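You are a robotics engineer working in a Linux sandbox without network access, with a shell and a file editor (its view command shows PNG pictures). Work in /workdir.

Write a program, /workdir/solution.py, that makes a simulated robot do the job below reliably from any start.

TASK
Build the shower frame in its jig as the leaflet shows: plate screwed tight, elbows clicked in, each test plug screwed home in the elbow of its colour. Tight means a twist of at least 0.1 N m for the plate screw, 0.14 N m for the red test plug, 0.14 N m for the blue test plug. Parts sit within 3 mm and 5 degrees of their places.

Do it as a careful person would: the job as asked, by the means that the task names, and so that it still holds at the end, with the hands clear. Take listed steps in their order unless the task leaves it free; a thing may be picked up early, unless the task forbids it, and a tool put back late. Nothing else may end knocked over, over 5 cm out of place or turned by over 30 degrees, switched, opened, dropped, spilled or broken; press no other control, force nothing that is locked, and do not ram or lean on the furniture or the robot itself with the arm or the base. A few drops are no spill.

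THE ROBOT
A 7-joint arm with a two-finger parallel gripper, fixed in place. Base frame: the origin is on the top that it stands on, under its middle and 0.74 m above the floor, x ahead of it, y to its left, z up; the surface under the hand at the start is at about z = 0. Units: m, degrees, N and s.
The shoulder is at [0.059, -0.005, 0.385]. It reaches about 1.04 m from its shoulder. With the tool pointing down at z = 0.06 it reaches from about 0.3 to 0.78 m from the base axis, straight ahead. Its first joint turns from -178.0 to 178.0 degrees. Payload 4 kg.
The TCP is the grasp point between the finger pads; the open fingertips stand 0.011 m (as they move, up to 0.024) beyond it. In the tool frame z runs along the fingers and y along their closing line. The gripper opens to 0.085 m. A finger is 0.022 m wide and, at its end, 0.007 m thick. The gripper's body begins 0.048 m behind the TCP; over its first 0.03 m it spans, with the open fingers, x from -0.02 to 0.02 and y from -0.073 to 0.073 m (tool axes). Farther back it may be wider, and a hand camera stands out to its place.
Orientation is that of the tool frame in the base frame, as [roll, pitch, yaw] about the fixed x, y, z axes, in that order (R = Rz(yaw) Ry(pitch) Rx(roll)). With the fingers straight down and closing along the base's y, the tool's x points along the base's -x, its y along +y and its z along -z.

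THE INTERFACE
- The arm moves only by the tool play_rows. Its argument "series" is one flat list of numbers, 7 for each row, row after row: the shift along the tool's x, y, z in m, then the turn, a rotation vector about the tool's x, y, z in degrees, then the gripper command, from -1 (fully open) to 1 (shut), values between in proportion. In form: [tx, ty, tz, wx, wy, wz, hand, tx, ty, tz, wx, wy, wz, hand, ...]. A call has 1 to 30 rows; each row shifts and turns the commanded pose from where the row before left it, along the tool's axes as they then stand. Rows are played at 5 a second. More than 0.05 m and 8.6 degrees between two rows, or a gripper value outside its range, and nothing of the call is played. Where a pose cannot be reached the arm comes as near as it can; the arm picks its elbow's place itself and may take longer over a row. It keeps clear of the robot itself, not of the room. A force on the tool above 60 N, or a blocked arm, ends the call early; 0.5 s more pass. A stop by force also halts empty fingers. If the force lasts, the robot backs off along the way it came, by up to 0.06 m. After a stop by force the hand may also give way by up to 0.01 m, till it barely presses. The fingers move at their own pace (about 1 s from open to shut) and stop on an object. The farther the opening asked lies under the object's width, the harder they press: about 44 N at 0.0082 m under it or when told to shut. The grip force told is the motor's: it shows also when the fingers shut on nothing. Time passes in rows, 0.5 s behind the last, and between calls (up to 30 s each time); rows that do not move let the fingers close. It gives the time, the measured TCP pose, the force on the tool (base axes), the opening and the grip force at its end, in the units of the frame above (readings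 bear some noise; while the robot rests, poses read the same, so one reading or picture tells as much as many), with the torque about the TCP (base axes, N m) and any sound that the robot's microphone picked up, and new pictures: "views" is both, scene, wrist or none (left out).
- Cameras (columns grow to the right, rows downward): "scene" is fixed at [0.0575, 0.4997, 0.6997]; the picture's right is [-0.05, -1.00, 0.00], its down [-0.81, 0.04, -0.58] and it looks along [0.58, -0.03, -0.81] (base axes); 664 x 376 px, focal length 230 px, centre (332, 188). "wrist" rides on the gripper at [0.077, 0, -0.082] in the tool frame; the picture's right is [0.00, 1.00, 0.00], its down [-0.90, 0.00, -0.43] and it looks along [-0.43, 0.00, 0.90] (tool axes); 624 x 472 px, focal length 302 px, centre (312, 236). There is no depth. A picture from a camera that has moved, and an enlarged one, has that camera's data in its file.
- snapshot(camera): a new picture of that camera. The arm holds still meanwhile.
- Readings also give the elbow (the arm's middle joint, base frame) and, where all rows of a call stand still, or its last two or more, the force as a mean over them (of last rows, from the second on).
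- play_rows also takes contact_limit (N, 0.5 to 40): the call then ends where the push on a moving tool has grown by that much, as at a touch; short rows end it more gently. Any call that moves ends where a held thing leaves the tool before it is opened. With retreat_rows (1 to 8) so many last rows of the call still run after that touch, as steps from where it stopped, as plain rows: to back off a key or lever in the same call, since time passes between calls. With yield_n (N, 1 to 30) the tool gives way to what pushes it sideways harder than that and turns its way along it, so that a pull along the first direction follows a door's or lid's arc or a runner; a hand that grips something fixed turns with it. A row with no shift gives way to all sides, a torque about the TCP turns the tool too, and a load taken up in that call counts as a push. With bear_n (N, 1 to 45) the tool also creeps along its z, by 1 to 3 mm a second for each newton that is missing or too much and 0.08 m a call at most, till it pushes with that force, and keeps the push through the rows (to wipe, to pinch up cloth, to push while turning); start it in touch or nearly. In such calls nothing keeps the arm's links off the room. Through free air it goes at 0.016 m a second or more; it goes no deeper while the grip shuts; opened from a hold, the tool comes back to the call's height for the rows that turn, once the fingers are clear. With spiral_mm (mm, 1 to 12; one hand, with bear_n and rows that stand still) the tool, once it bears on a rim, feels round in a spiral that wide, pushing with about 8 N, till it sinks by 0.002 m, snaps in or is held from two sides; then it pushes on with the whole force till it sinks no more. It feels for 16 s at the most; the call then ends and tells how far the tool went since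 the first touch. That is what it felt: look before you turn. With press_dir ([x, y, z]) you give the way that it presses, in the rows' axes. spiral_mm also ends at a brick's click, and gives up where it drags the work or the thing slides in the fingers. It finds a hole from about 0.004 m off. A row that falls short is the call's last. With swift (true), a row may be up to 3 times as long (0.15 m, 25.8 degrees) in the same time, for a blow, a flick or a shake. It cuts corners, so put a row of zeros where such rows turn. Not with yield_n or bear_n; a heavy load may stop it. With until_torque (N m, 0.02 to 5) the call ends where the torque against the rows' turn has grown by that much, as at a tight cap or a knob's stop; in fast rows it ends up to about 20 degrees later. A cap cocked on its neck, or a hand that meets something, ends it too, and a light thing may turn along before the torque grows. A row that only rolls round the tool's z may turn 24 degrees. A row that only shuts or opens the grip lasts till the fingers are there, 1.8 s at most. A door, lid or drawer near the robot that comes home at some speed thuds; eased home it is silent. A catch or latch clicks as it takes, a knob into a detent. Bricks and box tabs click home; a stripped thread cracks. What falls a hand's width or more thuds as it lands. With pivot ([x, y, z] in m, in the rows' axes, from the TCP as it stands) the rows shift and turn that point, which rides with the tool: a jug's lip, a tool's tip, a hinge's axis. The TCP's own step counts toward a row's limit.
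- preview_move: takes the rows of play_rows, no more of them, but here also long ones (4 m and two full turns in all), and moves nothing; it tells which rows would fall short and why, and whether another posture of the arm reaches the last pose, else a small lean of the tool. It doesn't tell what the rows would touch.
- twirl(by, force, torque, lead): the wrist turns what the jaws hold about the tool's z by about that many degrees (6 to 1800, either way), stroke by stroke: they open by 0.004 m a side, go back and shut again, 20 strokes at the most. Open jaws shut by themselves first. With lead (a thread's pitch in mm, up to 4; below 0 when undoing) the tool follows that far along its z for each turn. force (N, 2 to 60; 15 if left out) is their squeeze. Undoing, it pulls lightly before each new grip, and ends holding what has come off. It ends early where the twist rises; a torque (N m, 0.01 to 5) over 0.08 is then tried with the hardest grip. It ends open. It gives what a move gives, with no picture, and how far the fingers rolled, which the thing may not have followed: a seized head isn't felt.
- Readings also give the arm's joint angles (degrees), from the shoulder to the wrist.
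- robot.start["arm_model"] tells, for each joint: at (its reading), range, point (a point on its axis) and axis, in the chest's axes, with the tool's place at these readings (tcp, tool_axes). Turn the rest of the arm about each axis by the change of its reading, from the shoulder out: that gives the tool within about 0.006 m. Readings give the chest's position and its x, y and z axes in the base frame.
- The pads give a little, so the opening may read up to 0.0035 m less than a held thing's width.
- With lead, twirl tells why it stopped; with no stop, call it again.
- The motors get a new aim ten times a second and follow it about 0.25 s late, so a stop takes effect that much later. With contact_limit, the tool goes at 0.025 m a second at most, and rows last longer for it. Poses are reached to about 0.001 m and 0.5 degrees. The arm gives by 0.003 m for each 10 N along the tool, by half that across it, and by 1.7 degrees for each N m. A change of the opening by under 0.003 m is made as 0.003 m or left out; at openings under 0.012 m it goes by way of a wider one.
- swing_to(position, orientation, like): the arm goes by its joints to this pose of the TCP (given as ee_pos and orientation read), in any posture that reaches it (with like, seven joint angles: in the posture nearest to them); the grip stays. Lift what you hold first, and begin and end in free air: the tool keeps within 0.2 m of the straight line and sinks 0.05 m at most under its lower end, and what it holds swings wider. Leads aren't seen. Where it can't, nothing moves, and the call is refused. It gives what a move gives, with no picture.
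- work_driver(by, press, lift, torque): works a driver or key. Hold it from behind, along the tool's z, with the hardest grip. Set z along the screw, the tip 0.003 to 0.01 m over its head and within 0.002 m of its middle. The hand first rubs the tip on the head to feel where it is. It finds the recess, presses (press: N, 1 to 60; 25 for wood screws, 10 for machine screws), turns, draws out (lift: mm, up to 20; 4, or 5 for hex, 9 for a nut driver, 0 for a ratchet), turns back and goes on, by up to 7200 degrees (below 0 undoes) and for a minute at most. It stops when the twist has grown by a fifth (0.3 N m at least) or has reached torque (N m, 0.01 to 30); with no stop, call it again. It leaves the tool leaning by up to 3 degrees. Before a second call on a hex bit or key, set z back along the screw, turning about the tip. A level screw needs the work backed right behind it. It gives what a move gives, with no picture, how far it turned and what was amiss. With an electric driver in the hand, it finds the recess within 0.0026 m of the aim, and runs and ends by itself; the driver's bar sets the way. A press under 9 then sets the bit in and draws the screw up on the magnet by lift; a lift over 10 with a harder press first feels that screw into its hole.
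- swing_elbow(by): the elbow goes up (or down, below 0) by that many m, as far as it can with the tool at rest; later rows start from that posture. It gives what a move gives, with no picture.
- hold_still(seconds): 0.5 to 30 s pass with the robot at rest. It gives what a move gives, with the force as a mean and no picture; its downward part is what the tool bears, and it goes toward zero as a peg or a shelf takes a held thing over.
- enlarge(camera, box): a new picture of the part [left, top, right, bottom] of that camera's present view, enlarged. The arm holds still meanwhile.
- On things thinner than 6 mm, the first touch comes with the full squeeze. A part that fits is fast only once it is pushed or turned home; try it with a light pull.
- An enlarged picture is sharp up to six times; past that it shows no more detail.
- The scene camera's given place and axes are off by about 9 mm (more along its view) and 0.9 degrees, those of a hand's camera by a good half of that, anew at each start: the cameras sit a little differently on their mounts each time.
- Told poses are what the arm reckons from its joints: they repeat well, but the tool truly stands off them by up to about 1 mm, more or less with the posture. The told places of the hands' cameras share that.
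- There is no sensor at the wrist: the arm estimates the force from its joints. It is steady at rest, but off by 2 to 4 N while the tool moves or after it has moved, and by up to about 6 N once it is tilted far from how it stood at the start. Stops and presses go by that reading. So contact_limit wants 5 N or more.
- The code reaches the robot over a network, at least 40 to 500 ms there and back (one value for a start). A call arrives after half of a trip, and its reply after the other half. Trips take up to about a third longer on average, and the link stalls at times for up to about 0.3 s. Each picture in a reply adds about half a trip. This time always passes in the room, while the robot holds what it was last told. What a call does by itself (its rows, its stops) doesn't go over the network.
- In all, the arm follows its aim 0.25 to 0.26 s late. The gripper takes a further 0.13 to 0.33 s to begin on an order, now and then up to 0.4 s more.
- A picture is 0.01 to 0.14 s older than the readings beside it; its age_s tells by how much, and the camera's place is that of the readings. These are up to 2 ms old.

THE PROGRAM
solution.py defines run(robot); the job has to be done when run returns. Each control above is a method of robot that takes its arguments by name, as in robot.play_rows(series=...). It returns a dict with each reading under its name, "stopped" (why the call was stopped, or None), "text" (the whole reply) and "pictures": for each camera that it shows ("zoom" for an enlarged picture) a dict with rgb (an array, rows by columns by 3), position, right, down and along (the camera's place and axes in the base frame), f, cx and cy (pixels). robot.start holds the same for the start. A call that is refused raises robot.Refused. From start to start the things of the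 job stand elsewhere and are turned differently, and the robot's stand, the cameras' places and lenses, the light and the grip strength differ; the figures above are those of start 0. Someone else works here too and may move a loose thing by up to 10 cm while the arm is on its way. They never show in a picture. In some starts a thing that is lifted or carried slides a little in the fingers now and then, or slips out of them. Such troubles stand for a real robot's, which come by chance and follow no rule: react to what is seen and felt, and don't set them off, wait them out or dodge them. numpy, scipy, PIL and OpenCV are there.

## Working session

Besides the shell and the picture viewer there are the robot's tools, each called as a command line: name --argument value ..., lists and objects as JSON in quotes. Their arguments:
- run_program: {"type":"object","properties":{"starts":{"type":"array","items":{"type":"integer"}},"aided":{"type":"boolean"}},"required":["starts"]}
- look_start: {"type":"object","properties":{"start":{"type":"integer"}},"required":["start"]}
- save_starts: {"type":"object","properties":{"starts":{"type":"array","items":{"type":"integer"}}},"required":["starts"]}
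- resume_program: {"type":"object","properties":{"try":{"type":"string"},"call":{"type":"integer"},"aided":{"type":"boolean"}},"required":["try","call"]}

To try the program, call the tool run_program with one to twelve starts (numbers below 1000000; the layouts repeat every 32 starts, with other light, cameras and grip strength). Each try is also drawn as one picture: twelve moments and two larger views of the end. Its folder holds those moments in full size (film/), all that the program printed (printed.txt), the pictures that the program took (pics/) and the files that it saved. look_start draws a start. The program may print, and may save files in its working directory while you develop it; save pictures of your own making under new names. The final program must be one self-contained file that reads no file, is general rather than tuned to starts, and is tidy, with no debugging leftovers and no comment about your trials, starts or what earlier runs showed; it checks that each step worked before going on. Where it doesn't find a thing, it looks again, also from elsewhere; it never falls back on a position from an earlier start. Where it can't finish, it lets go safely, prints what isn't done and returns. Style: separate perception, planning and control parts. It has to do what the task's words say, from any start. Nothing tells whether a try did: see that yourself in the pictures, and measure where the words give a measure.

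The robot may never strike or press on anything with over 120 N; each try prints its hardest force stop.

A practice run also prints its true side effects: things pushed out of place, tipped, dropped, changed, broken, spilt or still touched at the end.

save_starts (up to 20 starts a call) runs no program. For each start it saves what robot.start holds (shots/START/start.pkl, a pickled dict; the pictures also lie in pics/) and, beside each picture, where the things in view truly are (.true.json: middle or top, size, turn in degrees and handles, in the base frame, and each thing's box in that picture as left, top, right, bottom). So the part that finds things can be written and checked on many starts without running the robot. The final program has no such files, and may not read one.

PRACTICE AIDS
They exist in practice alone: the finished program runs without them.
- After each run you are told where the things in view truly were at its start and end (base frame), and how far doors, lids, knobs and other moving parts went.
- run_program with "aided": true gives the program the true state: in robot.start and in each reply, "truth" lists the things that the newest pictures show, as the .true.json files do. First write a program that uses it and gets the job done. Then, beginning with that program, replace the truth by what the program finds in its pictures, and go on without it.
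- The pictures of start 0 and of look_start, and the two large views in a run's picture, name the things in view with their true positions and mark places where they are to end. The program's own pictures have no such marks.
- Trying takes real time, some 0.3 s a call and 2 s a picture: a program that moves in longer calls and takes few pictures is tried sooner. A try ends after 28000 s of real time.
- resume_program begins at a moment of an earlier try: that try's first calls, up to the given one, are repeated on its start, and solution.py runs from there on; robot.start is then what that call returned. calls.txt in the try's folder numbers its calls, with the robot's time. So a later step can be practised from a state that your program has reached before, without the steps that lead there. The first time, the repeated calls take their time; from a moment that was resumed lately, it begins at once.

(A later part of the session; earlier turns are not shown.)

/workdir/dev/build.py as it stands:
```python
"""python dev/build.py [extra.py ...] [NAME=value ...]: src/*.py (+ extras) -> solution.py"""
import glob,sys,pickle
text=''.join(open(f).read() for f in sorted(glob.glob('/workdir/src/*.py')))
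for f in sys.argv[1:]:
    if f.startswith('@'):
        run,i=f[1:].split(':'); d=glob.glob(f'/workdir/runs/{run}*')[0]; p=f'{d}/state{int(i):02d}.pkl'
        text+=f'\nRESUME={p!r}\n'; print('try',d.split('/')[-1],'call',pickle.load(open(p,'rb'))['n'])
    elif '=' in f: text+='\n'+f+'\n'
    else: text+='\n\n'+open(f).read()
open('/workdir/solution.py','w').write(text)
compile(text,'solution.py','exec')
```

```bash
cd /workdir; grep -c "LEAFLET\|FORCESTOP" runs/068_*/log.txt | tr '\n' ' '; echo; for s in 384 288; do echo "--- $s"; sed -n '/=== 7 /,/=== 8 /p' runs/068_start$s/log.txt | grep -v '^  #' | grep -v '^  truth' | grep -v '^ round' | cut -c1-150 | head -42; done
```

```text
runs/068_start246/log.txt:0 runs/068_start256/log.txt:0 runs/068_start258/log.txt:0 runs/068_start282/log.txt:0 runs/068_start288/log.txt:0 runs/068_start384/log.txt:0 runs/068_start388/log.txt:0 runs/068_start400/log.txt:0 runs/068_start404/log.txt:0 runs/068_start406/log.txt:0 runs/068_start408/log.txt:0 runs/068_start413/log.txt:0 
--- 384
=== 7 second plate screw in its insert (call 260, cpu 55)
 fit68 refit screw stand s0.84 n227 (479.7 40.6 -0.8 y90.07 t0.0) d[ 0.95 -0.02 -0.19][0.   0.   0.16]
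 fit73 refit second plate screw s0.65 n281 (563.3 -81.9 5.8 y159.79 t79.8) d[ 0.12 -0.27  0.58][ 0.64  0.   -0.12]
 fit74 refit second plate screw s0.61 n279 (563.8 -82.1 5.5 y159.64 t79.8) d[ 0.16  0.   -0.6 ][ 0.15  0.   -0.03]
 fit77 refit second plate screw s0.54 n300 (641.1 -268.5 4.9 y97.66 t78.8) d[ 1.28 -1.99 -3.48][27.19 -0.04 -5.37]
!!! second plate screw in its insert: found no way to take the second plate screw
 fit78 refit screw stand s0.85 n227 (479.7 40.8 -0.8 y90.12 t0.0) d[ 0.2  -0.06 -0.04][0.   0.   0.05]
 fit81 refit second plate screw s0.55 n258 (641.4 -268.5 4.9 y96.93 t78.8) d[-0.07 -0.23 -0.02][ 0.72 -0.   -0.14]
 fit82 refit second plate screw s0.64 n279 (641.3 -268.4 4.9 y97.08 t78.8) d[0.06 0.08 0.18][-0.15  0.    0.03]
 fit83 weigh second plate screw s0.67 n197 d[-0.27 -0.64 -0.53][ 1.6  -0.15  0.03]
 fit86 refit second plate screw s0.50 n293 (636.4 -269.0 4.9 y155.50 t79.2) d[ 0.75  0.08 -0.16][-0.01  0.    0.  ]
 fit87 refit second plate screw s0.58 n303 (636.3 -269.0 4.8 y155.81 t79.2) d[0.13 0.06 0.16][-0.31  0.    0.06]
 fit88 weigh second plate screw s0.53 n228 d[-0.08 -0.85 -0.38][ 1.67 -0.64 -0.08]
 fit89 weigh second plate screw s0.71 n226 d[ 0.11 -0.01 -0.08][ 0.38 -0.31 -0.  ]
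 fit90 refit screw stand s0.80 n60 (480.1 39.5 -0.5 y89.97 t0.0) d[-1.24 -0.4   0.28][ 0.    0.   -0.15]
 fit91 refit mixer plate s0.70 n746 (354.9 165.8 78.0 y-89.89 t0.0) d[0.27 0.02 0.  ][0.   0.   0.06]
 fit92 refit drilled noggin s0.86 n65 (355.1 166.1 46.0 y90.19 t0.0) d[ 0.04 -0.03  0.  ][0.   0.   0.05]
 fit93 insert_screw ? s0.85 n51 (355.9 141.0 78.0 y-89.81 t0.0) d[0.12 0.72 0.  ][0. 0. 0.]
 fit94 refit second plate screw s0.66 n219 (479.1 61.7 22.2 y-89.81 t0.0) d[-0.11 -1.   -0.27][ 0.  0. -0.]
 fit95 refit second plate screw s0.82 n220 (479.2 61.7 22.2 y-89.81 t0.0) d[-0.03  0.03  0.03][0. 0. 0.]
 fit96 weigh second plate screw s0.79 n188 d[-0.28  0.21  0.2 ][-0.04 -1.79  0.  ]
 fit97 weigh second plate screw s0.81 n188 d[0.03 0.05 0.07][-0.18 -0.3   0.  ]
 fit98 refit second plate screw s0.84 n215 (356.1 141.3 87.5 y-89.81 t0.0) d[-0.3   0.2   0.46][ 0.  0. -0.]
=== 8 first plate screw run down (call 382, cpu 128)
--- 288
=== 7 second plate screw in its insert (call 310, cpu 62)
 fit78 refit screw stand s0.77 n228 (479.7 39.2 -1.0 y90.03 t0.0) d[ 0.52  0.62 -0.59][0.  0.  0.2]
 hunt blue test plug (475.0 -166.9 0.4 y164.58 t0.0)
  guess hunt05 [ 0.47 -0.17] 0.25
   -> [ 0.47 -0.26  0.02] cpu 1
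  search_anyhow hunt06 [ 0.47 -0.26] 0.0822
   -> True cpu 17
 found (472.0 -265.2 -0.1 y140.32 t1.8) middle [ 472.51 -265.55   18.4 ]
 fit83 refit second plate screw s0.68 n280 (563.2 -83.1 5.5 y161.42 t77.2) d[ 0.04 -0.54  0.56][-0.99  0.    0.22]
 fit84 refit second plate screw s0.64 n279 (563.3 -83.0 5.2 y161.20 t77.2) d[ 0.25 -0.1  -0.12][ 0.22 -0.   -0.05]
!!! second plate screw in its insert: the fingers closed to 0 mm on the second plate screw
 hunt second plate screw (563.3 -83.0 6.7 y161.20 t77.2)
  screw hunt07 [ 0.57 -0.09  0.  ]
   -> (565.7 -77.7 6.8 y119.28 t79.0) (571.4 -87.7 6.8 y-59.38 t79.0)
  confirm hunt08 [ 0.57 -0.08  0.01]
   => 0.77 (565.8 -78.0 5.6 y119.21 t79.4) mixer plate [0.356, 0.165, 0.088] -91.0 t0; plate screw [0.569, -0.083, 0.004] 19.0 t79;
 found (565.8 -78.0 5.6 y119.21 t79.4) middle [568.77 -83.26   4.5 ]
 fit85 refit screw stand s0.82 n199 (480.4 39.8 -0.5 y89.86 t0.0) d[ 0.6  -0.67  0.45][ 0.    0.   -0.17]
 fit90 refit second plate screw s0.64 n278 (565.6 -77.6 5.5 y119.10 t79.4) d[0.19 0.05 0.44][ 0.1  -0.   -0.02]
 fit91 refit second plate screw s0.62 n277 (565.6 -77.7 5.4 y118.96 t79.4) d[ 0.11 -0.03 -0.12][ 0.14 -0.   -0.03]
 fit96 refit second plate screw s0.57 n261 (545.0 -176.7 4.6 y158.82 t79.0) d[ 1.61 -0.12 -0.46][ 0.7   0.   -0.14]
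 fit97 refit second plate screw s0.65 n304 (545.3 -176.5 5.0 y159.08 t79.0) d[-0.48 -0.29 -0.16][-0.26 -0.    0.05]
 fit98 weigh second plate screw s0.58 n223 d[ 0.02 -0.06 -0.05][ 0.34 -0.79 -0.01]
 fit99 weigh second plate screw s0.67 n210 d[ 0.03  0.01 -0.6 ][-0.96  0.69  0.  ]
 fit100 refit screw stand s0.68 n62 (480.7 39.1 -0.4 y89.91 t0.0) d[-0.66 -0.33  0.19][0.   0.   0.05]
 fit101 refit mixer plate s0.66 n746 (356.6 164.7 78.3 y-90.57 t0.0) d[0.15 0.08 0.  ][ 0.  0. -0.]
 fit102 refit drilled noggin s0.86 n67 (356.6 163.5 46.3 y89.74 t0.0) d[-0.65 -0.07  0.  ][ 0.    0.   -0.02]
 fit103 insert_screw ? s0.75 n51 (356.3 139.6 78.3 y-90.26 t0.0) d[-1.12 -0.19  0.  ][0. 0. 0.]
 fit104 refit second plate screw s0.71 n219 (480.8 61.3 22.1 y-90.26 t0.0) d[ 0.44  0.37 -0.38][0. 0. 0.]
 fit105 refit second plate screw s0.80 n222 (481.1 61.2 22.2 y-90.26 t0.0) d[0.16 0.33 0.07][ 0.  0. -0.]
 fit106 weigh second plate screw s0.81 n186 d[ 0.33 -0.23  0.11][-0.3   0.47  0.  ]
 fit107 weigh second plate screw s0.81 n186 d[0.   0.19 0.24][-0.25  0.11  0.  ]
 fit108 refit second plate screw s0.79 n216 (356.6 139.8 87.1 y-90.26 t0.0) d[-0.24  0.32 -0.16][ 0.  0. -0.]
=== 8 first plate screw run down (call 446, cpu 213)
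```

```bash
cd /workdir && grep -n "def slanted_screw_grasps" -B1 -A40 src/42_grasps.py | head -70; sed -n 1,32p src/42_grasps.py
```

```text
53-
54:def slanted_screw_grasps():
55-    """The pads' lower corners take a lying screw's head, so that the shank stands out well before the tips."""
56-    grasps, depth = [], 3 * MM
57-    for slant, cost in ((50, 0), (46, 0.4), (42, 1)):
58-        sine, cosine = np.sin(np.radians(slant)), np.cos(np.radians(slant))
59-        aside = 11 * MM + (depth * cosine - 5.6 * MM) / sine
60-        tool = (shift(z=1.7 * MM) @ turn(EY, slant - 79) @ tool_down((0, 0, 0), 180)
61-                @ shift(aside, 0, depth - fingertip(11 * MM)))
62-        grasps.append(Grasp(tool, 11 * MM, (5 * MM, 3 * MM), cost))
63-    return grasps
64-
65-
66-def upright_screw_grasps():
67-    return pinches([(0, 0, -2.7, 90, 0)], 11, spares=(4, 3))
68-
69-
70-def lying_screw_grasps():
71-    """From above: across the head, or else roughly, closing in any direction on whatever comes between the pads."""
72-    def bites(grasp):
73-        """Whether the pads, standing on the ground, reach past the middle of the head or else of the shank."""
74-        tool, tip = lying_screw(0, 0, 0, 0) @ grasp.tool, fingertip(grasp.width)
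75-        tool[2, 3] -= apply(tool, [(-11 * MM, 0, tip), (11 * MM, 0, tip)])[:, 2].min()
76-        head, shank = apply(inv(tool) @ lying_screw(0, 0, 0, 0), [(0, 0, 1.5 * MM), (0, 0, -8 * MM)])
77-        return head[2] < tip - 2 * MM if abs(head[0]) < 10 * MM else shank[2] < tip - 2 * MM
78-
79-    grasps = pinches([(x, 0, -5.4, 0, abs(x - 1.5) / 10) for x in (1.5, -5, 8)], 11, (0, 15, -15, 30, -30), (5, 3, 2))
80-    for yaw, aside in itertools.product(range(15, 180, 15), (0, -3, 3, -6, 6, -8.5, 8.5, -10.5, 10.5)):
81-        sine, cosine = np.sin(np.radians(yaw)), np.cos(np.radians(yaw))
82-        outline = np.array([(4, 4), (4, -4), (0, 5.4), (0, -5.4), (-16, 2.5), (-16, -2.5)]) @ (-sine, cosine)
83-        along, across = np.mean([outline.min(), outline.max()]), aside - 4 * cosine
84-        spot = across * cosine - along * sine, across * sine + along * cosine, -5.4, yaw, 1.5 + (aside / 8) ** 2
85-        grasps += [grasp._replace(rough=True) for grasp in pinches([spot], np.ptp(outline), (0, 10, -10, 20, -20), (4, 2))]
86-    return list(filter(bites, (grasp._replace(tool=turn(EY, -79) @ grasp.tool) for grasp in grasps)))
87-
88-
89-def elbow_grasps():
90-    return pinches([(90, 0, 4, 0, 0), (72, 0, 4, 0, 0.5), (50, 0, 4, 0, 1)], 15, LEANS)
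91-
92-
93-def plug_grasps():
94-    return pinches([(0, 0, 18, 0, 0)], 9.6, LEANS) + pinches([(0, 0, 13, 90, 0.3)], 33.4, LEANS, (7, 4))


Load = collections.namedtuple("Load", "thing hold width")


class Grasp(collections.namedtuple("Grasp", "tool width spares cost rough askew", defaults=[False, np.eye(4)])):
    """The tool's pose in a thing's axes. The hand may come askew to that; closing then tips the thing into line."""

    def on(self, thing):
        return thing.pose @ self.tool @ self.askew


def pinches(spots, width, leans=(0,), spares=(10, 6, 3.5)):
    """Grasps in a thing's axes that close across it. A spot is (x, y, z of the fingertips, yaw, cost)."""
    grasps = []
    for (x, y, z, yaw, cost), flip, lean in itertools.product(spots, (0, 180), leans):
        sine = np.sin(np.radians(lean))
        tips = flat(x * MM, y * MM, z * MM, yaw + flip) @ shift(-9 * MM * sine, 0, 8 * MM * abs(sine))
        tool = tips @ turn(EY, lean) @ tool_down((0, 0, fingertip(width * MM)), 0)
        grasps.append(Grasp(tool, width * MM, [spare * MM for spare in spares], cost + abs(lean) / 25))
    return grasps


def or_askew(grasps):
    """The grasps, and the same with the hand tipped sideways, away from something that stands close by."""
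    def tipped(grasp, degrees):
        tips = shift(z=fingertip(grasp.width) - 6 * MM)
        return grasp._replace(askew=tips @ turn(EX, degrees) @ inv(tips), cost=grasp.cost + abs(degrees) / 4,
                              spares=[grasp.spares[-1] + abs(degrees) / 8 * MM])

    return grasps + [tipped(grasp, degrees) for grasp in grasps for degrees in (7, -7, 13, -13)]
```

```bash
cd /workdir && python dev/build.py && cp solution.py dev/good_069.py && diff dev/good_062.py solution.py; python -c "import ast;ast.parse(open('/workdir/solution.py').read())" && grep -n "truth\|pickle\|open(" solution.py | head; ls runs | grep -E "start4(1[6-9]|[2-9][0-9])$" | head
```

```text
355,357c355,357
<     """The leaflet leans back along +x from its foot at the origin."""
<     shape = Shape(8).loop([(0, -210, 1), (0, 210, 1), (190, 210, 265), (190, -210, 265)])
<     return shape.prism([(0, 0), (195, 0), (195, 267), (188, 267), (0, 3)], 1, -210, 210, edges=False)
---
>     """The leaflet leans back along +x from its foot at the origin, on a prop behind it."""
>     shape = Shape(8).loop([(0, -210, 1), (0, 210, 1), (147, 210, 265), (147, -210, 265)])
>     return shape.prism([(0, 0), (195, 0), (195, 267), (146, 267), (0, 3)], 1, -210, 210, edges=False)
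1060c1060
<         thing.pose = max(fits, key=lambda found: found.support).pose if fits else None
---
>         thing.pose = max(fits, key=lambda found: found.support if thing.marks else found.merit).pose if fits else None
```

run_program --starts '[416,417,418,419,420,421,422,423,424,425,426,427]'

```text
start 416: the program ran to its end; ended at 2128 s after 968 calls; force stops 0; side effects: none; picture: runs/069_start416/film.png
truly, at the start (base frame, m): housed stud middle [0.274, 0.603, 0.032], turned -19.0 degrees; housed stud middle [0.362, -0.053, 0.032], turned -180.0 degrees; drilled noggin middle [0.423, 0.498, 0.016], turned 1.0 degrees; clip noggin middle [0.234, 0.396, 0.029], turned 174.0 degrees; mixer plate middle [0.467, 0.236, 0.01], turned -97.0 degrees; plate screw middle [0.569, -0.085, 0.004], turned -20.0 degrees; red elbow tail middle [0.206, -0.218, 0.02], turned -88.0 degrees; red test plug middle [0.39, -0.211, 0.019], turned -92.0 degrees; plate screw middle [0.429, -0.133, 0.004], turned -22.0 degrees; blue elbow tail middle [0.214, -0.143, 0.02], turned -99.0 degrees; blue test plug middle [0.475, -0.167, 0.019], turned -16.0 degrees; leaflet middle [0.623, 0.16, 0.133], turned -90.0 degrees
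truly, at the end (base frame, m): housed stud middle [0.296, 0.301, 0.047], turned 0.0 degrees; housed stud middle [0.295, 0.031, 0.047], turned -180.0 degrees; drilled noggin middle [0.356, 0.166, 0.062], turned 90.0 degrees; clip noggin middle [0.235, 0.165, 0.075], turned -90.0 degrees; mixer plate middle [0.356, 0.165, 0.088], turned -90.0 degrees; plate screw middle [0.356, 0.141, 0.075], turned 88.0 degrees; red elbow tail middle [0.275, 0.24, 0.101], turned -90.0 degrees; red test plug middle [0.356, 0.24, 0.129], turned -30.0 degrees; plate screw middle [0.356, 0.191, 0.075], turned -105.0 degrees; blue elbow tail middle [0.275, 0.09, 0.101], turned -90.0 degrees; blue test plug middle [0.356, 0.09, 0.129], turned -60.0 degrees; leaflet middle [0.623, 0.16, 0.133], turned -90.0 degrees
drilled noggin on the studs: the drilled noggin has left the fingers
the shower frame is built

start 417: the program ran to its end; ended at 1748 s after 929 calls; force stops 0; side effects: none; picture: runs/069_start417/film.png
truly, at the start (base frame, m): housed stud middle [0.343, 0.677, 0.032], turned 63.0 degrees; housed stud middle [0.313, -0.054, 0.032], turned -6.0 degrees; drilled noggin middle [0.352, 0.501, 0.016], turned -4.0 degrees; clip noggin middle [0.323, 0.392, 0.029], turned 4.0 degrees; mixer plate middle [0.479, 0.231, 0.01], turned -80.0 degrees; plate screw middle [0.476, -0.081, 0.004], turned 70.0 degrees; red elbow tail middle [0.168, -0.22, 0.02], turned -93.0 degrees; red test plug middle [0.456, -0.254, 0.019], turned -168.0 degrees; plate screw middle [0.48, -0.157, 0.004], turned 123.0 degrees; blue elbow tail middle [0.275, -0.145, 0.02], turned -102.0 degrees; blue test plug middle [0.599, -0.166, 0.019], turned 107.0 degrees; leaflet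 middle [0.634, 0.165, 0.133], turned -90.0 degrees
truly, at the end (base frame, m): housed stud middle [0.296, 0.301, 0.047], turned 0.0 degrees; housed stud middle [0.295, 0.031, 0.047], turned 0.0 degrees; drilled noggin middle [0.355, 0.166, 0.062], turned 90.0 degrees; clip noggin middle [0.236, 0.166, 0.075], turned -90.0 degrees; mixer plate middle [0.355, 0.167, 0.088], turned -90.0 degrees; plate screw middle [0.355, 0.141, 0.075], turned 27.0 degrees; red elbow tail middle [0.274, 0.242, 0.101], turned -90.0 degrees; red test plug middle [0.355, 0.242, 0.129], turned 179.0 degrees; plate screw middle [0.356, 0.191, 0.075], turned 93.0 degrees; blue elbow tail middle [0.274, 0.091, 0.101], turned -90.0 degrees; blue test plug middle [0.355, 0.092, 0.129], turned 119.0 degrees; leaflet middle [0.634, 0.165, 0.133], turned -90.0 degrees
left stud in the jig: the first stud has left the fingers
the shower frame is built

start 418: the program ran to its end; ended at 1744 s after 919 calls; force stops 0; side effects: none; picture: runs/069_start418/film.png
truly, at the start (base frame, m): housed stud middle [0.078, 0.391, 0.032], turned -147.0 degrees; housed stud middle [0.47, -0.155, 0.032], turned 39.0 degrees; drilled noggin middle [0.224, 0.379, 0.016], turned 40.0 degrees; clip noggin middle [0.239, 0.267, 0.029], turned -133.0 degrees; mixer plate middle [0.454, 0.213, 0.01], turned -52.0 degrees; plate screw middle [0.748, 0.038, 0.004], turned -133.0 degrees; red elbow tail middle [0.582, -0.28, 0.02], turned -48.0 degrees; red test plug middle [0.732, -0.085, 0.019], turned -139.0 degrees; plate screw middle [0.654, -0.07, 0.004], turned 126.0 degrees; blue elbow tail middle [0.555, -0.196, 0.02], turned -57.0 degrees; blue test plug middle [0.816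, -0.068, 0.019], turned 157.0 degrees; leaflet middle [0.615, 0.282, 0.133], turned -45.0 degrees
truly, at the end (base frame, m): housed stud middle [0.28, 0.139, 0.047], turned -135.0 degrees; housed stud middle [0.47, -0.053, 0.047], turned 45.0 degrees; drilled noggin middle [0.417, 0.085, 0.062], turned -45.0 degrees; clip noggin middle [0.332, 0.001, 0.075], turned 135.0 degrees; mixer plate middle [0.417, 0.085, 0.088], turned -45.0 degrees; plate screw middle [0.435, 0.068, 0.075], turned -45.0 degrees; red elbow tail middle [0.307, 0.082, 0.101], turned -45.0 degrees; red test plug middle [0.365, 0.139, 0.129], turned -180.0 degrees; plate screw middle [0.4, 0.103, 0.075], turned -76.0 degrees; blue elbow tail middle [0.412, -0.025, 0.101], turned -46.0 degrees; blue test plug middle [0.47, 0.032, 0.129], turned -179.0 degrees; leaflet middle [0.615, 0.282, 0.133], turned -45.0 degrees
the shower frame is built

start 419: the program ran to its end; ended at 1735 s after 930 calls; force stops 0; side effects: none; picture: runs/069_start419/film.png
truly, at the start (base frame, m): housed stud middle [0.239, 0.642, 0.032], turned -88.0 degrees; housed stud middle [0.314, -0.043, 0.032], turned -1.0 degrees; drilled noggin middle [0.32, 0.485, 0.016], turned 0.0 degrees; clip noggin middle [0.312, 0.409, 0.029], turned -5.0 degrees; mixer plate middle [0.478, 0.207, 0.01], turned -88.0 degrees; plate screw middle [0.48, 0.344, 0.004], turned 76.0 degrees; red elbow tail middle [0.251, -0.21, 0.02], turned -91.0 degrees; red test plug middle [0.569, -0.005, 0.019], turned 119.0 degrees; plate screw middle [0.454, -0.042, 0.004], turned 110.0 degrees; blue elbow tail middle [0.31, -0.125, 0.02], turned -87.0 degrees; blue test plug middle [0.482, -0.178,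 0.019], turned 174.0 degrees
truly, at the end (base frame, m): housed stud middle [0.296, 0.301, 0.047], turned -180.0 degrees; housed stud middle [0.295, 0.031, 0.047], turned 0.0 degrees; drilled noggin middle [0.356, 0.166, 0.062], turned 90.0 degrees; clip noggin middle [0.236, 0.166, 0.075], turned 90.0 degrees; mixer plate middle [0.356, 0.166, 0.088], turned -90.0 degrees; plate screw middle [0.356, 0.141, 0.075], turned -92.0 degrees; red elbow tail middle [0.275, 0.241, 0.101], turned -90.0 degrees; red test plug middle [0.356, 0.241, 0.129], turned 150.0 degrees; plate screw middle [0.356, 0.191, 0.075], turned -57.0 degrees; blue elbow tail middle [0.274, 0.091, 0.101], turned -90.0 degrees; blue test plug middle [0.355, 0.091, 0.129], turned 121.0 degrees; leaflet middle [0.628, 0.255, 0.133], turned -90.0 degrees
the shower frame is built

start 420: the program ran to its end; ended at 1757 s after 916 calls; force stops 0; side effects: none; picture: runs/069_start420/film.png
truly, at the start (base frame, m): housed stud middle [0.399, 0.658, 0.032], turned -158.0 degrees; housed stud middle [0.351, -0.085, 0.032], turned 1.0 degrees; drilled noggin middle [0.326, 0.534, 0.016], turned -7.0 degrees; clip noggin middle [0.272, 0.404, 0.029], turned -9.0 degrees; mixer plate middle [0.466, 0.215, 0.01], turned -88.0 degrees; plate screw middle [0.513, 0.081, 0.004], turned -117.0 degrees; red elbow tail middle [0.237, -0.203, 0.02], turned -91.0 degrees; red test plug middle [0.47, -0.174, 0.019], turned 33.0 degrees; plate screw middle [0.421, -0.169, 0.004], turned -66.0 degrees; blue elbow tail middle [0.269, -0.145, 0.02], turned -90.0 degrees; blue test plug middle [0.554, -0.167, 0.019], turned -8.0 degrees; leaflet middle [0.634, 0.165, 0.133],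 turned -90.0 degrees
truly, at the end (base frame, m): housed stud middle [0.296, 0.3, 0.047], turned 180.0 degrees; housed stud middle [0.295, 0.03, 0.047], turned 0.0 degrees; drilled noggin middle [0.356, 0.165, 0.062], turned 90.0 degrees; clip noggin middle [0.236, 0.164, 0.075], turned 90.0 degrees; mixer plate middle [0.356, 0.166, 0.088], turned -91.0 degrees; plate screw middle [0.355, 0.14, 0.075], turned 61.0 degrees; red elbow tail middle [0.276, 0.24, 0.101], turned -89.0 degrees; red test plug middle [0.357, 0.241, 0.129], turned 1.0 degrees; plate screw middle [0.356, 0.19, 0.075], turned 29.0 degrees; blue elbow tail middle [0.273, 0.09, 0.101], turned -89.0 degrees; blue test plug middle [0.354, 0.091, 0.129], turned 1.0 degrees; leaflet middle [0.634, 0.165, 0.133], turned -90.0 degrees
the shower frame is built

start 421: the program ran to its end; ended at 1724 s after 934 calls; force stops 0; side effects: none; picture: runs/069_start421/film.png
truly, at the start (base frame, m): housed stud middle [0.229, 0.558, 0.032], turned -3.0 degrees; housed stud middle [0.279, -0.061, 0.032], turned 8.0 degrees; drilled noggin middle [0.32, 0.488, 0.016], turned 0.0 degrees; clip noggin middle [0.333, 0.419, 0.029], turned -2.0 degrees; mixer plate middle [0.458, 0.26, 0.01], turned -91.0 degrees; plate screw middle [0.524, -0.158, 0.004], turned 86.0 degrees; red elbow tail middle [0.24, -0.224, 0.02], turned -93.0 degrees; red test plug middle [0.512, -0.036, 0.019], turned -117.0 degrees; plate screw middle [0.468, 0.108, 0.004], turned 69.0 degrees; blue elbow tail middle [0.238, -0.153, 0.02], turned -97.0 degrees; blue test plug middle [0.46, -0.174, 0.019], turned -132.0 degrees; leaflet middle [0.623, 0.241, 0.133], turned -91.0 degrees
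truly, at the end (base frame, m): housed stud middle [0.296, 0.301, 0.047], turned 0.0 degrees; housed stud middle [0.295, 0.031, 0.047], turned 0.0 degrees; drilled noggin middle [0.356, 0.165, 0.062], turned 90.0 degrees; clip noggin middle [0.235, 0.166, 0.075], turned 90.0 degrees; mixer plate middle [0.355, 0.165, 0.087], turned -91.0 degrees; plate screw middle [0.355, 0.14, 0.075], turned 60.0 degrees; red elbow tail middle [0.275, 0.241, 0.101], turned -91.0 degrees; red test plug middle [0.356, 0.24, 0.129], turned -180.0 degrees; plate screw middle [0.356, 0.19, 0.075], turned 90.0 degrees; blue elbow tail middle [0.274, 0.09, 0.101], turned -90.0 degrees; blue test plug middle [0.355, 0.09, 0.129], turned 179.0 degrees; leaflet middle [0.623, 0.241, 0.133], turned -91.0 degrees
mixer plate on the drilled noggin: the mixer plate has left the fingers
the shower frame is built

start 422: the program ran to its end; ended at 1955 s after 918 calls; force stops 0; side effects: none; picture: runs/069_start422/film.png
truly, at the start (base frame, m): housed stud middle [0.394, 0.715, 0.032], turned -165.0 degrees; housed stud middle [0.294, 0.045, 0.032], turned 9.0 degrees; drilled noggin middle [0.237, 0.588, 0.016], turned -2.0 degrees; clip noggin middle [0.298, 0.502, 0.029], turned 4.0 degrees; mixer plate middle [0.465, 0.316, 0.01], turned -97.0 degrees; plate screw middle [0.488, 0.067, 0.004], turned -137.0 degrees; red elbow tail middle [0.278, -0.116, 0.02], turned -85.0 degrees; red test plug middle [0.507, -0.017, 0.019], turned 117.0 degrees; blue elbow tail middle [0.258, -0.036, 0.02], turned -86.0 degrees; blue test plug middle [0.531, -0.124, 0.019], turned 49.0 degrees
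truly, at the end (base frame, m): housed stud middle [0.296, 0.4, 0.047], turned 180.0 degrees; housed stud middle [0.295, 0.13, 0.047], turned 0.0 degrees; drilled noggin middle [0.356, 0.265, 0.062], turned 90.0 degrees; clip noggin middle [0.236, 0.266, 0.075], turned 90.0 degrees; mixer plate middle [0.355, 0.266, 0.088], turned -91.0 degrees; plate screw middle [0.355, 0.24, 0.075], turned 50.0 degrees; red elbow tail middle [0.276, 0.341, 0.101], turned -90.0 degrees; red test plug middle [0.357, 0.341, 0.129], turned 149.0 degrees; plate screw middle [0.356, 0.29, 0.075], turned 135.0 degrees; blue elbow tail middle [0.273, 0.191, 0.101], turned -90.0 degrees; blue test plug middle [0.354, 0.191, 0.129], turned 0.0 degrees; leaflet middle [0.63, 0.309, 0.133], turned -89.0 degrees
the shower frame is built

start 423: the program ran to its end; ended at 1657 s after 898 calls; force stops 0; side effects: none; picture: runs/069_start423/film.png
truly, at the start (base frame, m): housed stud middle [0.324, 0.635, 0.032], turned 166.0 degrees; housed stud middle [0.269, -0.065, 0.032], turned 2.0 degrees; drilled noggin middle [0.419, 0.497, 0.016], turned 0.0 degrees; clip noggin middle [0.257, 0.393, 0.029], turned -178.0 degrees; mixer plate middle [0.488, 0.269, 0.01], turned -89.0 degrees; red elbow tail middle [0.21, -0.199, 0.02], turned -89.0 degrees; red test plug middle [0.486, -0.137, 0.019], turned -127.0 degrees; blue elbow tail middle [0.274, -0.126, 0.02], turned -90.0 degrees; blue test plug middle [0.489, -0.073, 0.019], turned 99.0 degrees
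truly, at the end (base frame, m): housed stud middle [0.296, 0.301, 0.047], turned 180.0 degrees; housed stud middle [0.295, 0.031, 0.047], turned 0.0 degrees; drilled noggin middle [0.355, 0.166, 0.062], turned 90.0 degrees; clip noggin middle [0.236, 0.166, 0.075], turned -90.0 degrees; mixer plate middle [0.355, 0.165, 0.088], turned -90.0 degrees; plate screw middle [0.355, 0.191, 0.075], turned 66.0 degrees; red elbow tail middle [0.274, 0.241, 0.101], turned -91.0 degrees; red test plug middle [0.355, 0.24, 0.129], turned 180.0 degrees; plate screw middle [0.355, 0.141, 0.075], turned 33.0 degrees; blue elbow tail middle [0.274, 0.091, 0.101], turned -91.0 degrees; blue test plug middle [0.354, 0.09, 0.129], turned 119.0 degrees; leaflet middle [0.634, 0.165, 0.133], turned -90.0 degrees
the shower frame is built

start 424: the program ran to its end; ended at 1836 s after 933 calls; force stops 0; side effects: none; picture: runs/069_start424/film.png
truly, at the start (base frame, m): housed stud middle [0.251, 0.676, 0.032], turned 154.0 degrees; housed stud middle [0.356, -0.07, 0.032], turned -8.0 degrees; drilled noggin middle [0.348, 0.516, 0.016], turned -3.0 degrees; clip noggin middle [0.321, 0.407, 0.029], turned -5.0 degrees; mixer plate middle [0.487, 0.21, 0.01], turned -85.0 degrees; plate screw middle [0.453, 0.03, 0.004], turned -8.0 degrees; red elbow tail middle [0.167, -0.221, 0.02], turned -89.0 degrees; red test plug middle [0.463, -0.18, 0.019], turned 136.0 degrees; plate screw middle [0.543, -0.098, 0.004], turned -116.0 degrees; blue elbow tail middle [0.237, -0.154, 0.02], turned -89.0 degrees; blue test plug middle [0.396, -0.153, 0.019], turned 71.0 degrees; leaflet middle [0.634, 0.165, 0.133], turned -90.0 degrees
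truly, at the end (base frame, m): housed stud middle [0.296, 0.301, 0.047], turned 0.0 degrees; housed stud middle [0.295, 0.031, 0.047], turned 0.0 degrees; drilled noggin middle [0.356, 0.166, 0.062], turned 90.0 degrees; clip noggin middle [0.235, 0.165, 0.075], turned -90.0 degrees; mixer plate middle [0.355, 0.165, 0.088], turned -90.0 degrees; plate screw middle [0.356, 0.141, 0.075], turned 74.0 degrees; red elbow tail middle [0.274, 0.24, 0.101], turned -90.0 degrees; red test plug middle [0.355, 0.24, 0.129], turned 150.0 degrees; plate screw middle [0.356, 0.191, 0.075], turned 65.0 degrees; blue elbow tail middle [0.275, 0.09, 0.101], turned -90.0 degrees; blue test plug middle [0.356, 0.09, 0.129], turned 120.0 degrees; leaflet middle [0.634, 0.165, 0.133], turned -90.0 degrees
the shower frame is built

start 425: the program ran to its end; ended at 1766 s after 881 calls; force stops 0; side effects: none; picture: runs/069_start425/film.png
truly, at the start (base frame, m): housed stud middle [0.309, 0.768, 0.032], turned 14.0 degrees; housed stud middle [0.31, 0.039, 0.032], turned -7.0 degrees; drilled noggin middle [0.262, 0.58, 0.016], turned 2.0 degrees; clip noggin middle [0.23, 0.488, 0.029], turned -5.0 degrees; mixer plate middle [0.461, 0.352, 0.01], turned -84.0 degrees; plate screw middle [0.452, 0.082, 0.004], turned -44.0 degrees; red elbow tail middle [0.428, -0.194, 0.02], turned -1.0 degrees; red test plug middle [0.535, -0.154, 0.019], turned -150.0 degrees; blue elbow tail middle [0.286, -0.078, 0.02], turned -116.0 degrees; blue test plug middle [0.551, -0.04, 0.019], turned -99.0 degrees
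truly, at the end (base frame, m): housed stud middle [0.296, 0.4, 0.047], turned 0.0 degrees; housed stud middle [0.295, 0.13, 0.047], turned 0.0 degrees; drilled noggin middle [0.356, 0.265, 0.062], turned 90.0 degrees; clip noggin middle [0.236, 0.265, 0.075], turned 90.0 degrees; mixer plate middle [0.356, 0.266, 0.088], turned -90.0 degrees; plate screw middle [0.355, 0.24, 0.075], turned 89.0 degrees; red elbow tail middle [0.275, 0.341, 0.101], turned -90.0 degrees; red test plug middle [0.356, 0.341, 0.129], turned 180.0 degrees; plate screw middle [0.356, 0.29, 0.075], turned 72.0 degrees; blue elbow tail middle [0.274, 0.191, 0.101], turned -89.0 degrees; blue test plug middle [0.355, 0.191, 0.129], turned 180.0 degrees; leaflet middle [0.621, 0.277, 0.133], turned -88.0 degrees
the shower frame is built

start 426: the program ran to its end; ended at 2327 s after 1008 calls; force stops 0; side effects: none; picture: runs/069_start426/film.png
truly, at the start (base frame, m): housed stud middle [0.092, 0.612, 0.032], turned 11.0 degrees; housed stud middle [0.26, -0.081, 0.032], turned 2.0 degrees; drilled noggin middle [0.388, 0.489, 0.016], turned 4.0 degrees; clip noggin middle [0.258, 0.401, 0.029], turned 179.0 degrees; mixer plate middle [0.454, 0.236, 0.01], turned -87.0 degrees; red elbow tail middle [0.203, -0.216, 0.02], turned -97.0 degrees; red test plug middle [0.585, -0.189, 0.019], turned -97.0 degrees; plate screw middle [0.489, -0.038, 0.004], turned 68.0 degrees; blue elbow tail middle [0.27, -0.145, 0.02], turned -88.0 degrees; blue test plug middle [0.52, -0.276, 0.019], turned 61.0 degrees; leaflet middle [0.616, 0.195, 0.133], turned -91.0 degrees
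truly, at the end (base frame, m): housed stud middle [0.296, 0.301, 0.047], turned 0.0 degrees; housed stud middle [0.295, 0.031, 0.047], turned 0.0 degrees; drilled noggin middle [0.356, 0.166, 0.062], turned 90.0 degrees; clip noggin middle [0.236, 0.166, 0.075], turned -90.0 degrees; mixer plate middle [0.356, 0.166, 0.088], turned -90.0 degrees; plate screw middle [0.355, 0.141, 0.075], turned 22.0 degrees; red elbow tail middle [0.275, 0.241, 0.101], turned -90.0 degrees; red test plug middle [0.356, 0.241, 0.129], turned -30.0 degrees; plate screw middle [0.356, 0.191, 0.075], turned 59.0 degrees; blue elbow tail middle [0.274, 0.091, 0.101], turned -90.0 degrees; blue test plug middle [0.355, 0.091, 0.129], turned 121.0 degrees; leaflet middle [0.616, 0.195, 0.133], turned -91.0 degrees
second plate screw in its insert: found no way to take the second plate screw
red elbow clicked in: the red elbow has left the fingers
the shower frame is built

start 427: the program ran to its end; ended at 1769 s after 911 calls; force stops 0; side effects: none; picture: runs/069_start427/film.png
truly, at the start (base frame, m): housed stud middle [0.374, 0.642, 0.032], turned -135.0 degrees; housed stud middle [0.304, -0.069, 0.032], turned -9.0 degrees; drilled noggin middle [0.354, 0.503, 0.016], turned 1.0 degrees; clip noggin middle [0.337, 0.42, 0.029], turned -1.0 degrees; mixer plate middle [0.49, 0.264, 0.01], turned -93.0 degrees; plate screw middle [0.481, -0.112, 0.004], turned -51.0 degrees; red elbow tail middle [0.248, -0.214, 0.02], turned -82.0 degrees; red test plug middle [0.465, -0.048, 0.019], turned 5.0 degrees; plate screw middle [0.572, -0.089, 0.004], turned 92.0 degrees; blue elbow tail middle [0.269, -0.145, 0.02], turned -90.0 degrees; blue test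 plug middle [0.509, -0.166, 0.019], turned 93.0 degrees; leaflet middle [0.637, 0.224, 0.133], turned -90.0 degrees
truly, at the end (base frame, m): housed stud middle [0.296, 0.301, 0.047], turned 180.0 degrees; housed stud middle [0.295, 0.031, 0.047], turned 0.0 degrees; drilled noggin middle [0.355, 0.165, 0.062], turned 90.0 degrees; clip noggin middle [0.235, 0.166, 0.075], turned 90.0 degrees; mixer plate middle [0.355, 0.165, 0.087], turned -90.0 degrees; plate screw middle [0.355, 0.19, 0.075], turned 35.0 degrees; red elbow tail middle [0.274, 0.241, 0.101], turned -90.0 degrees; red test plug middle [0.355, 0.24, 0.129], turned -1.0 degrees; plate screw middle [0.355, 0.14, 0.075], turned 25.0 degrees; blue elbow tail middle [0.274, 0.091, 0.101], turned -91.0 degrees; blue test plug middle [0.355, 0.089, 0.129], turned 118.0 degrees; leaflet middle [0.637, 0.224, 0.133], turned -90.0 degrees
the shower frame is built
```

View /workdir/runs/069_start416/film.png

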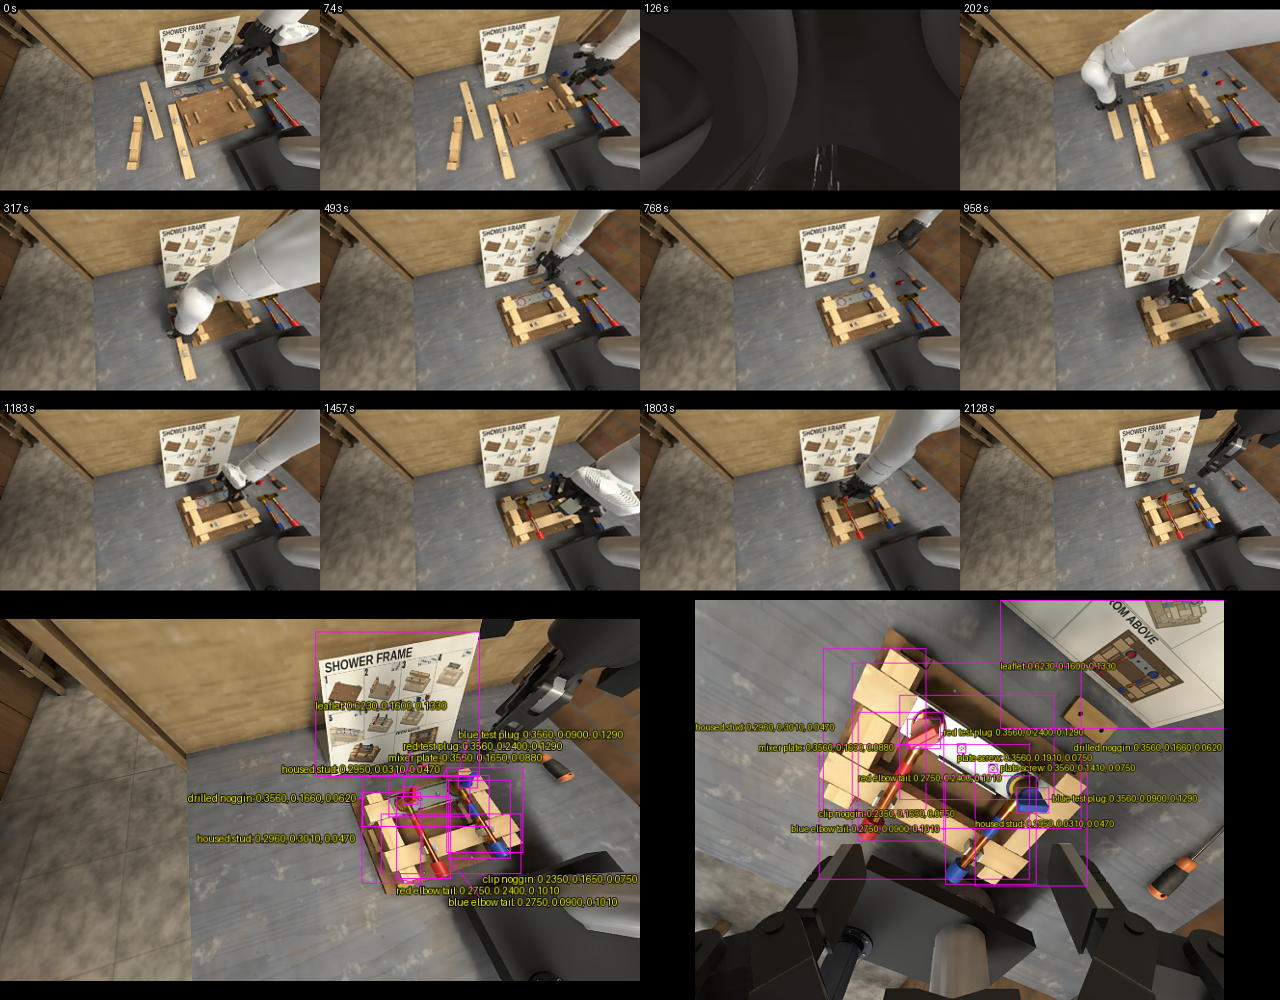

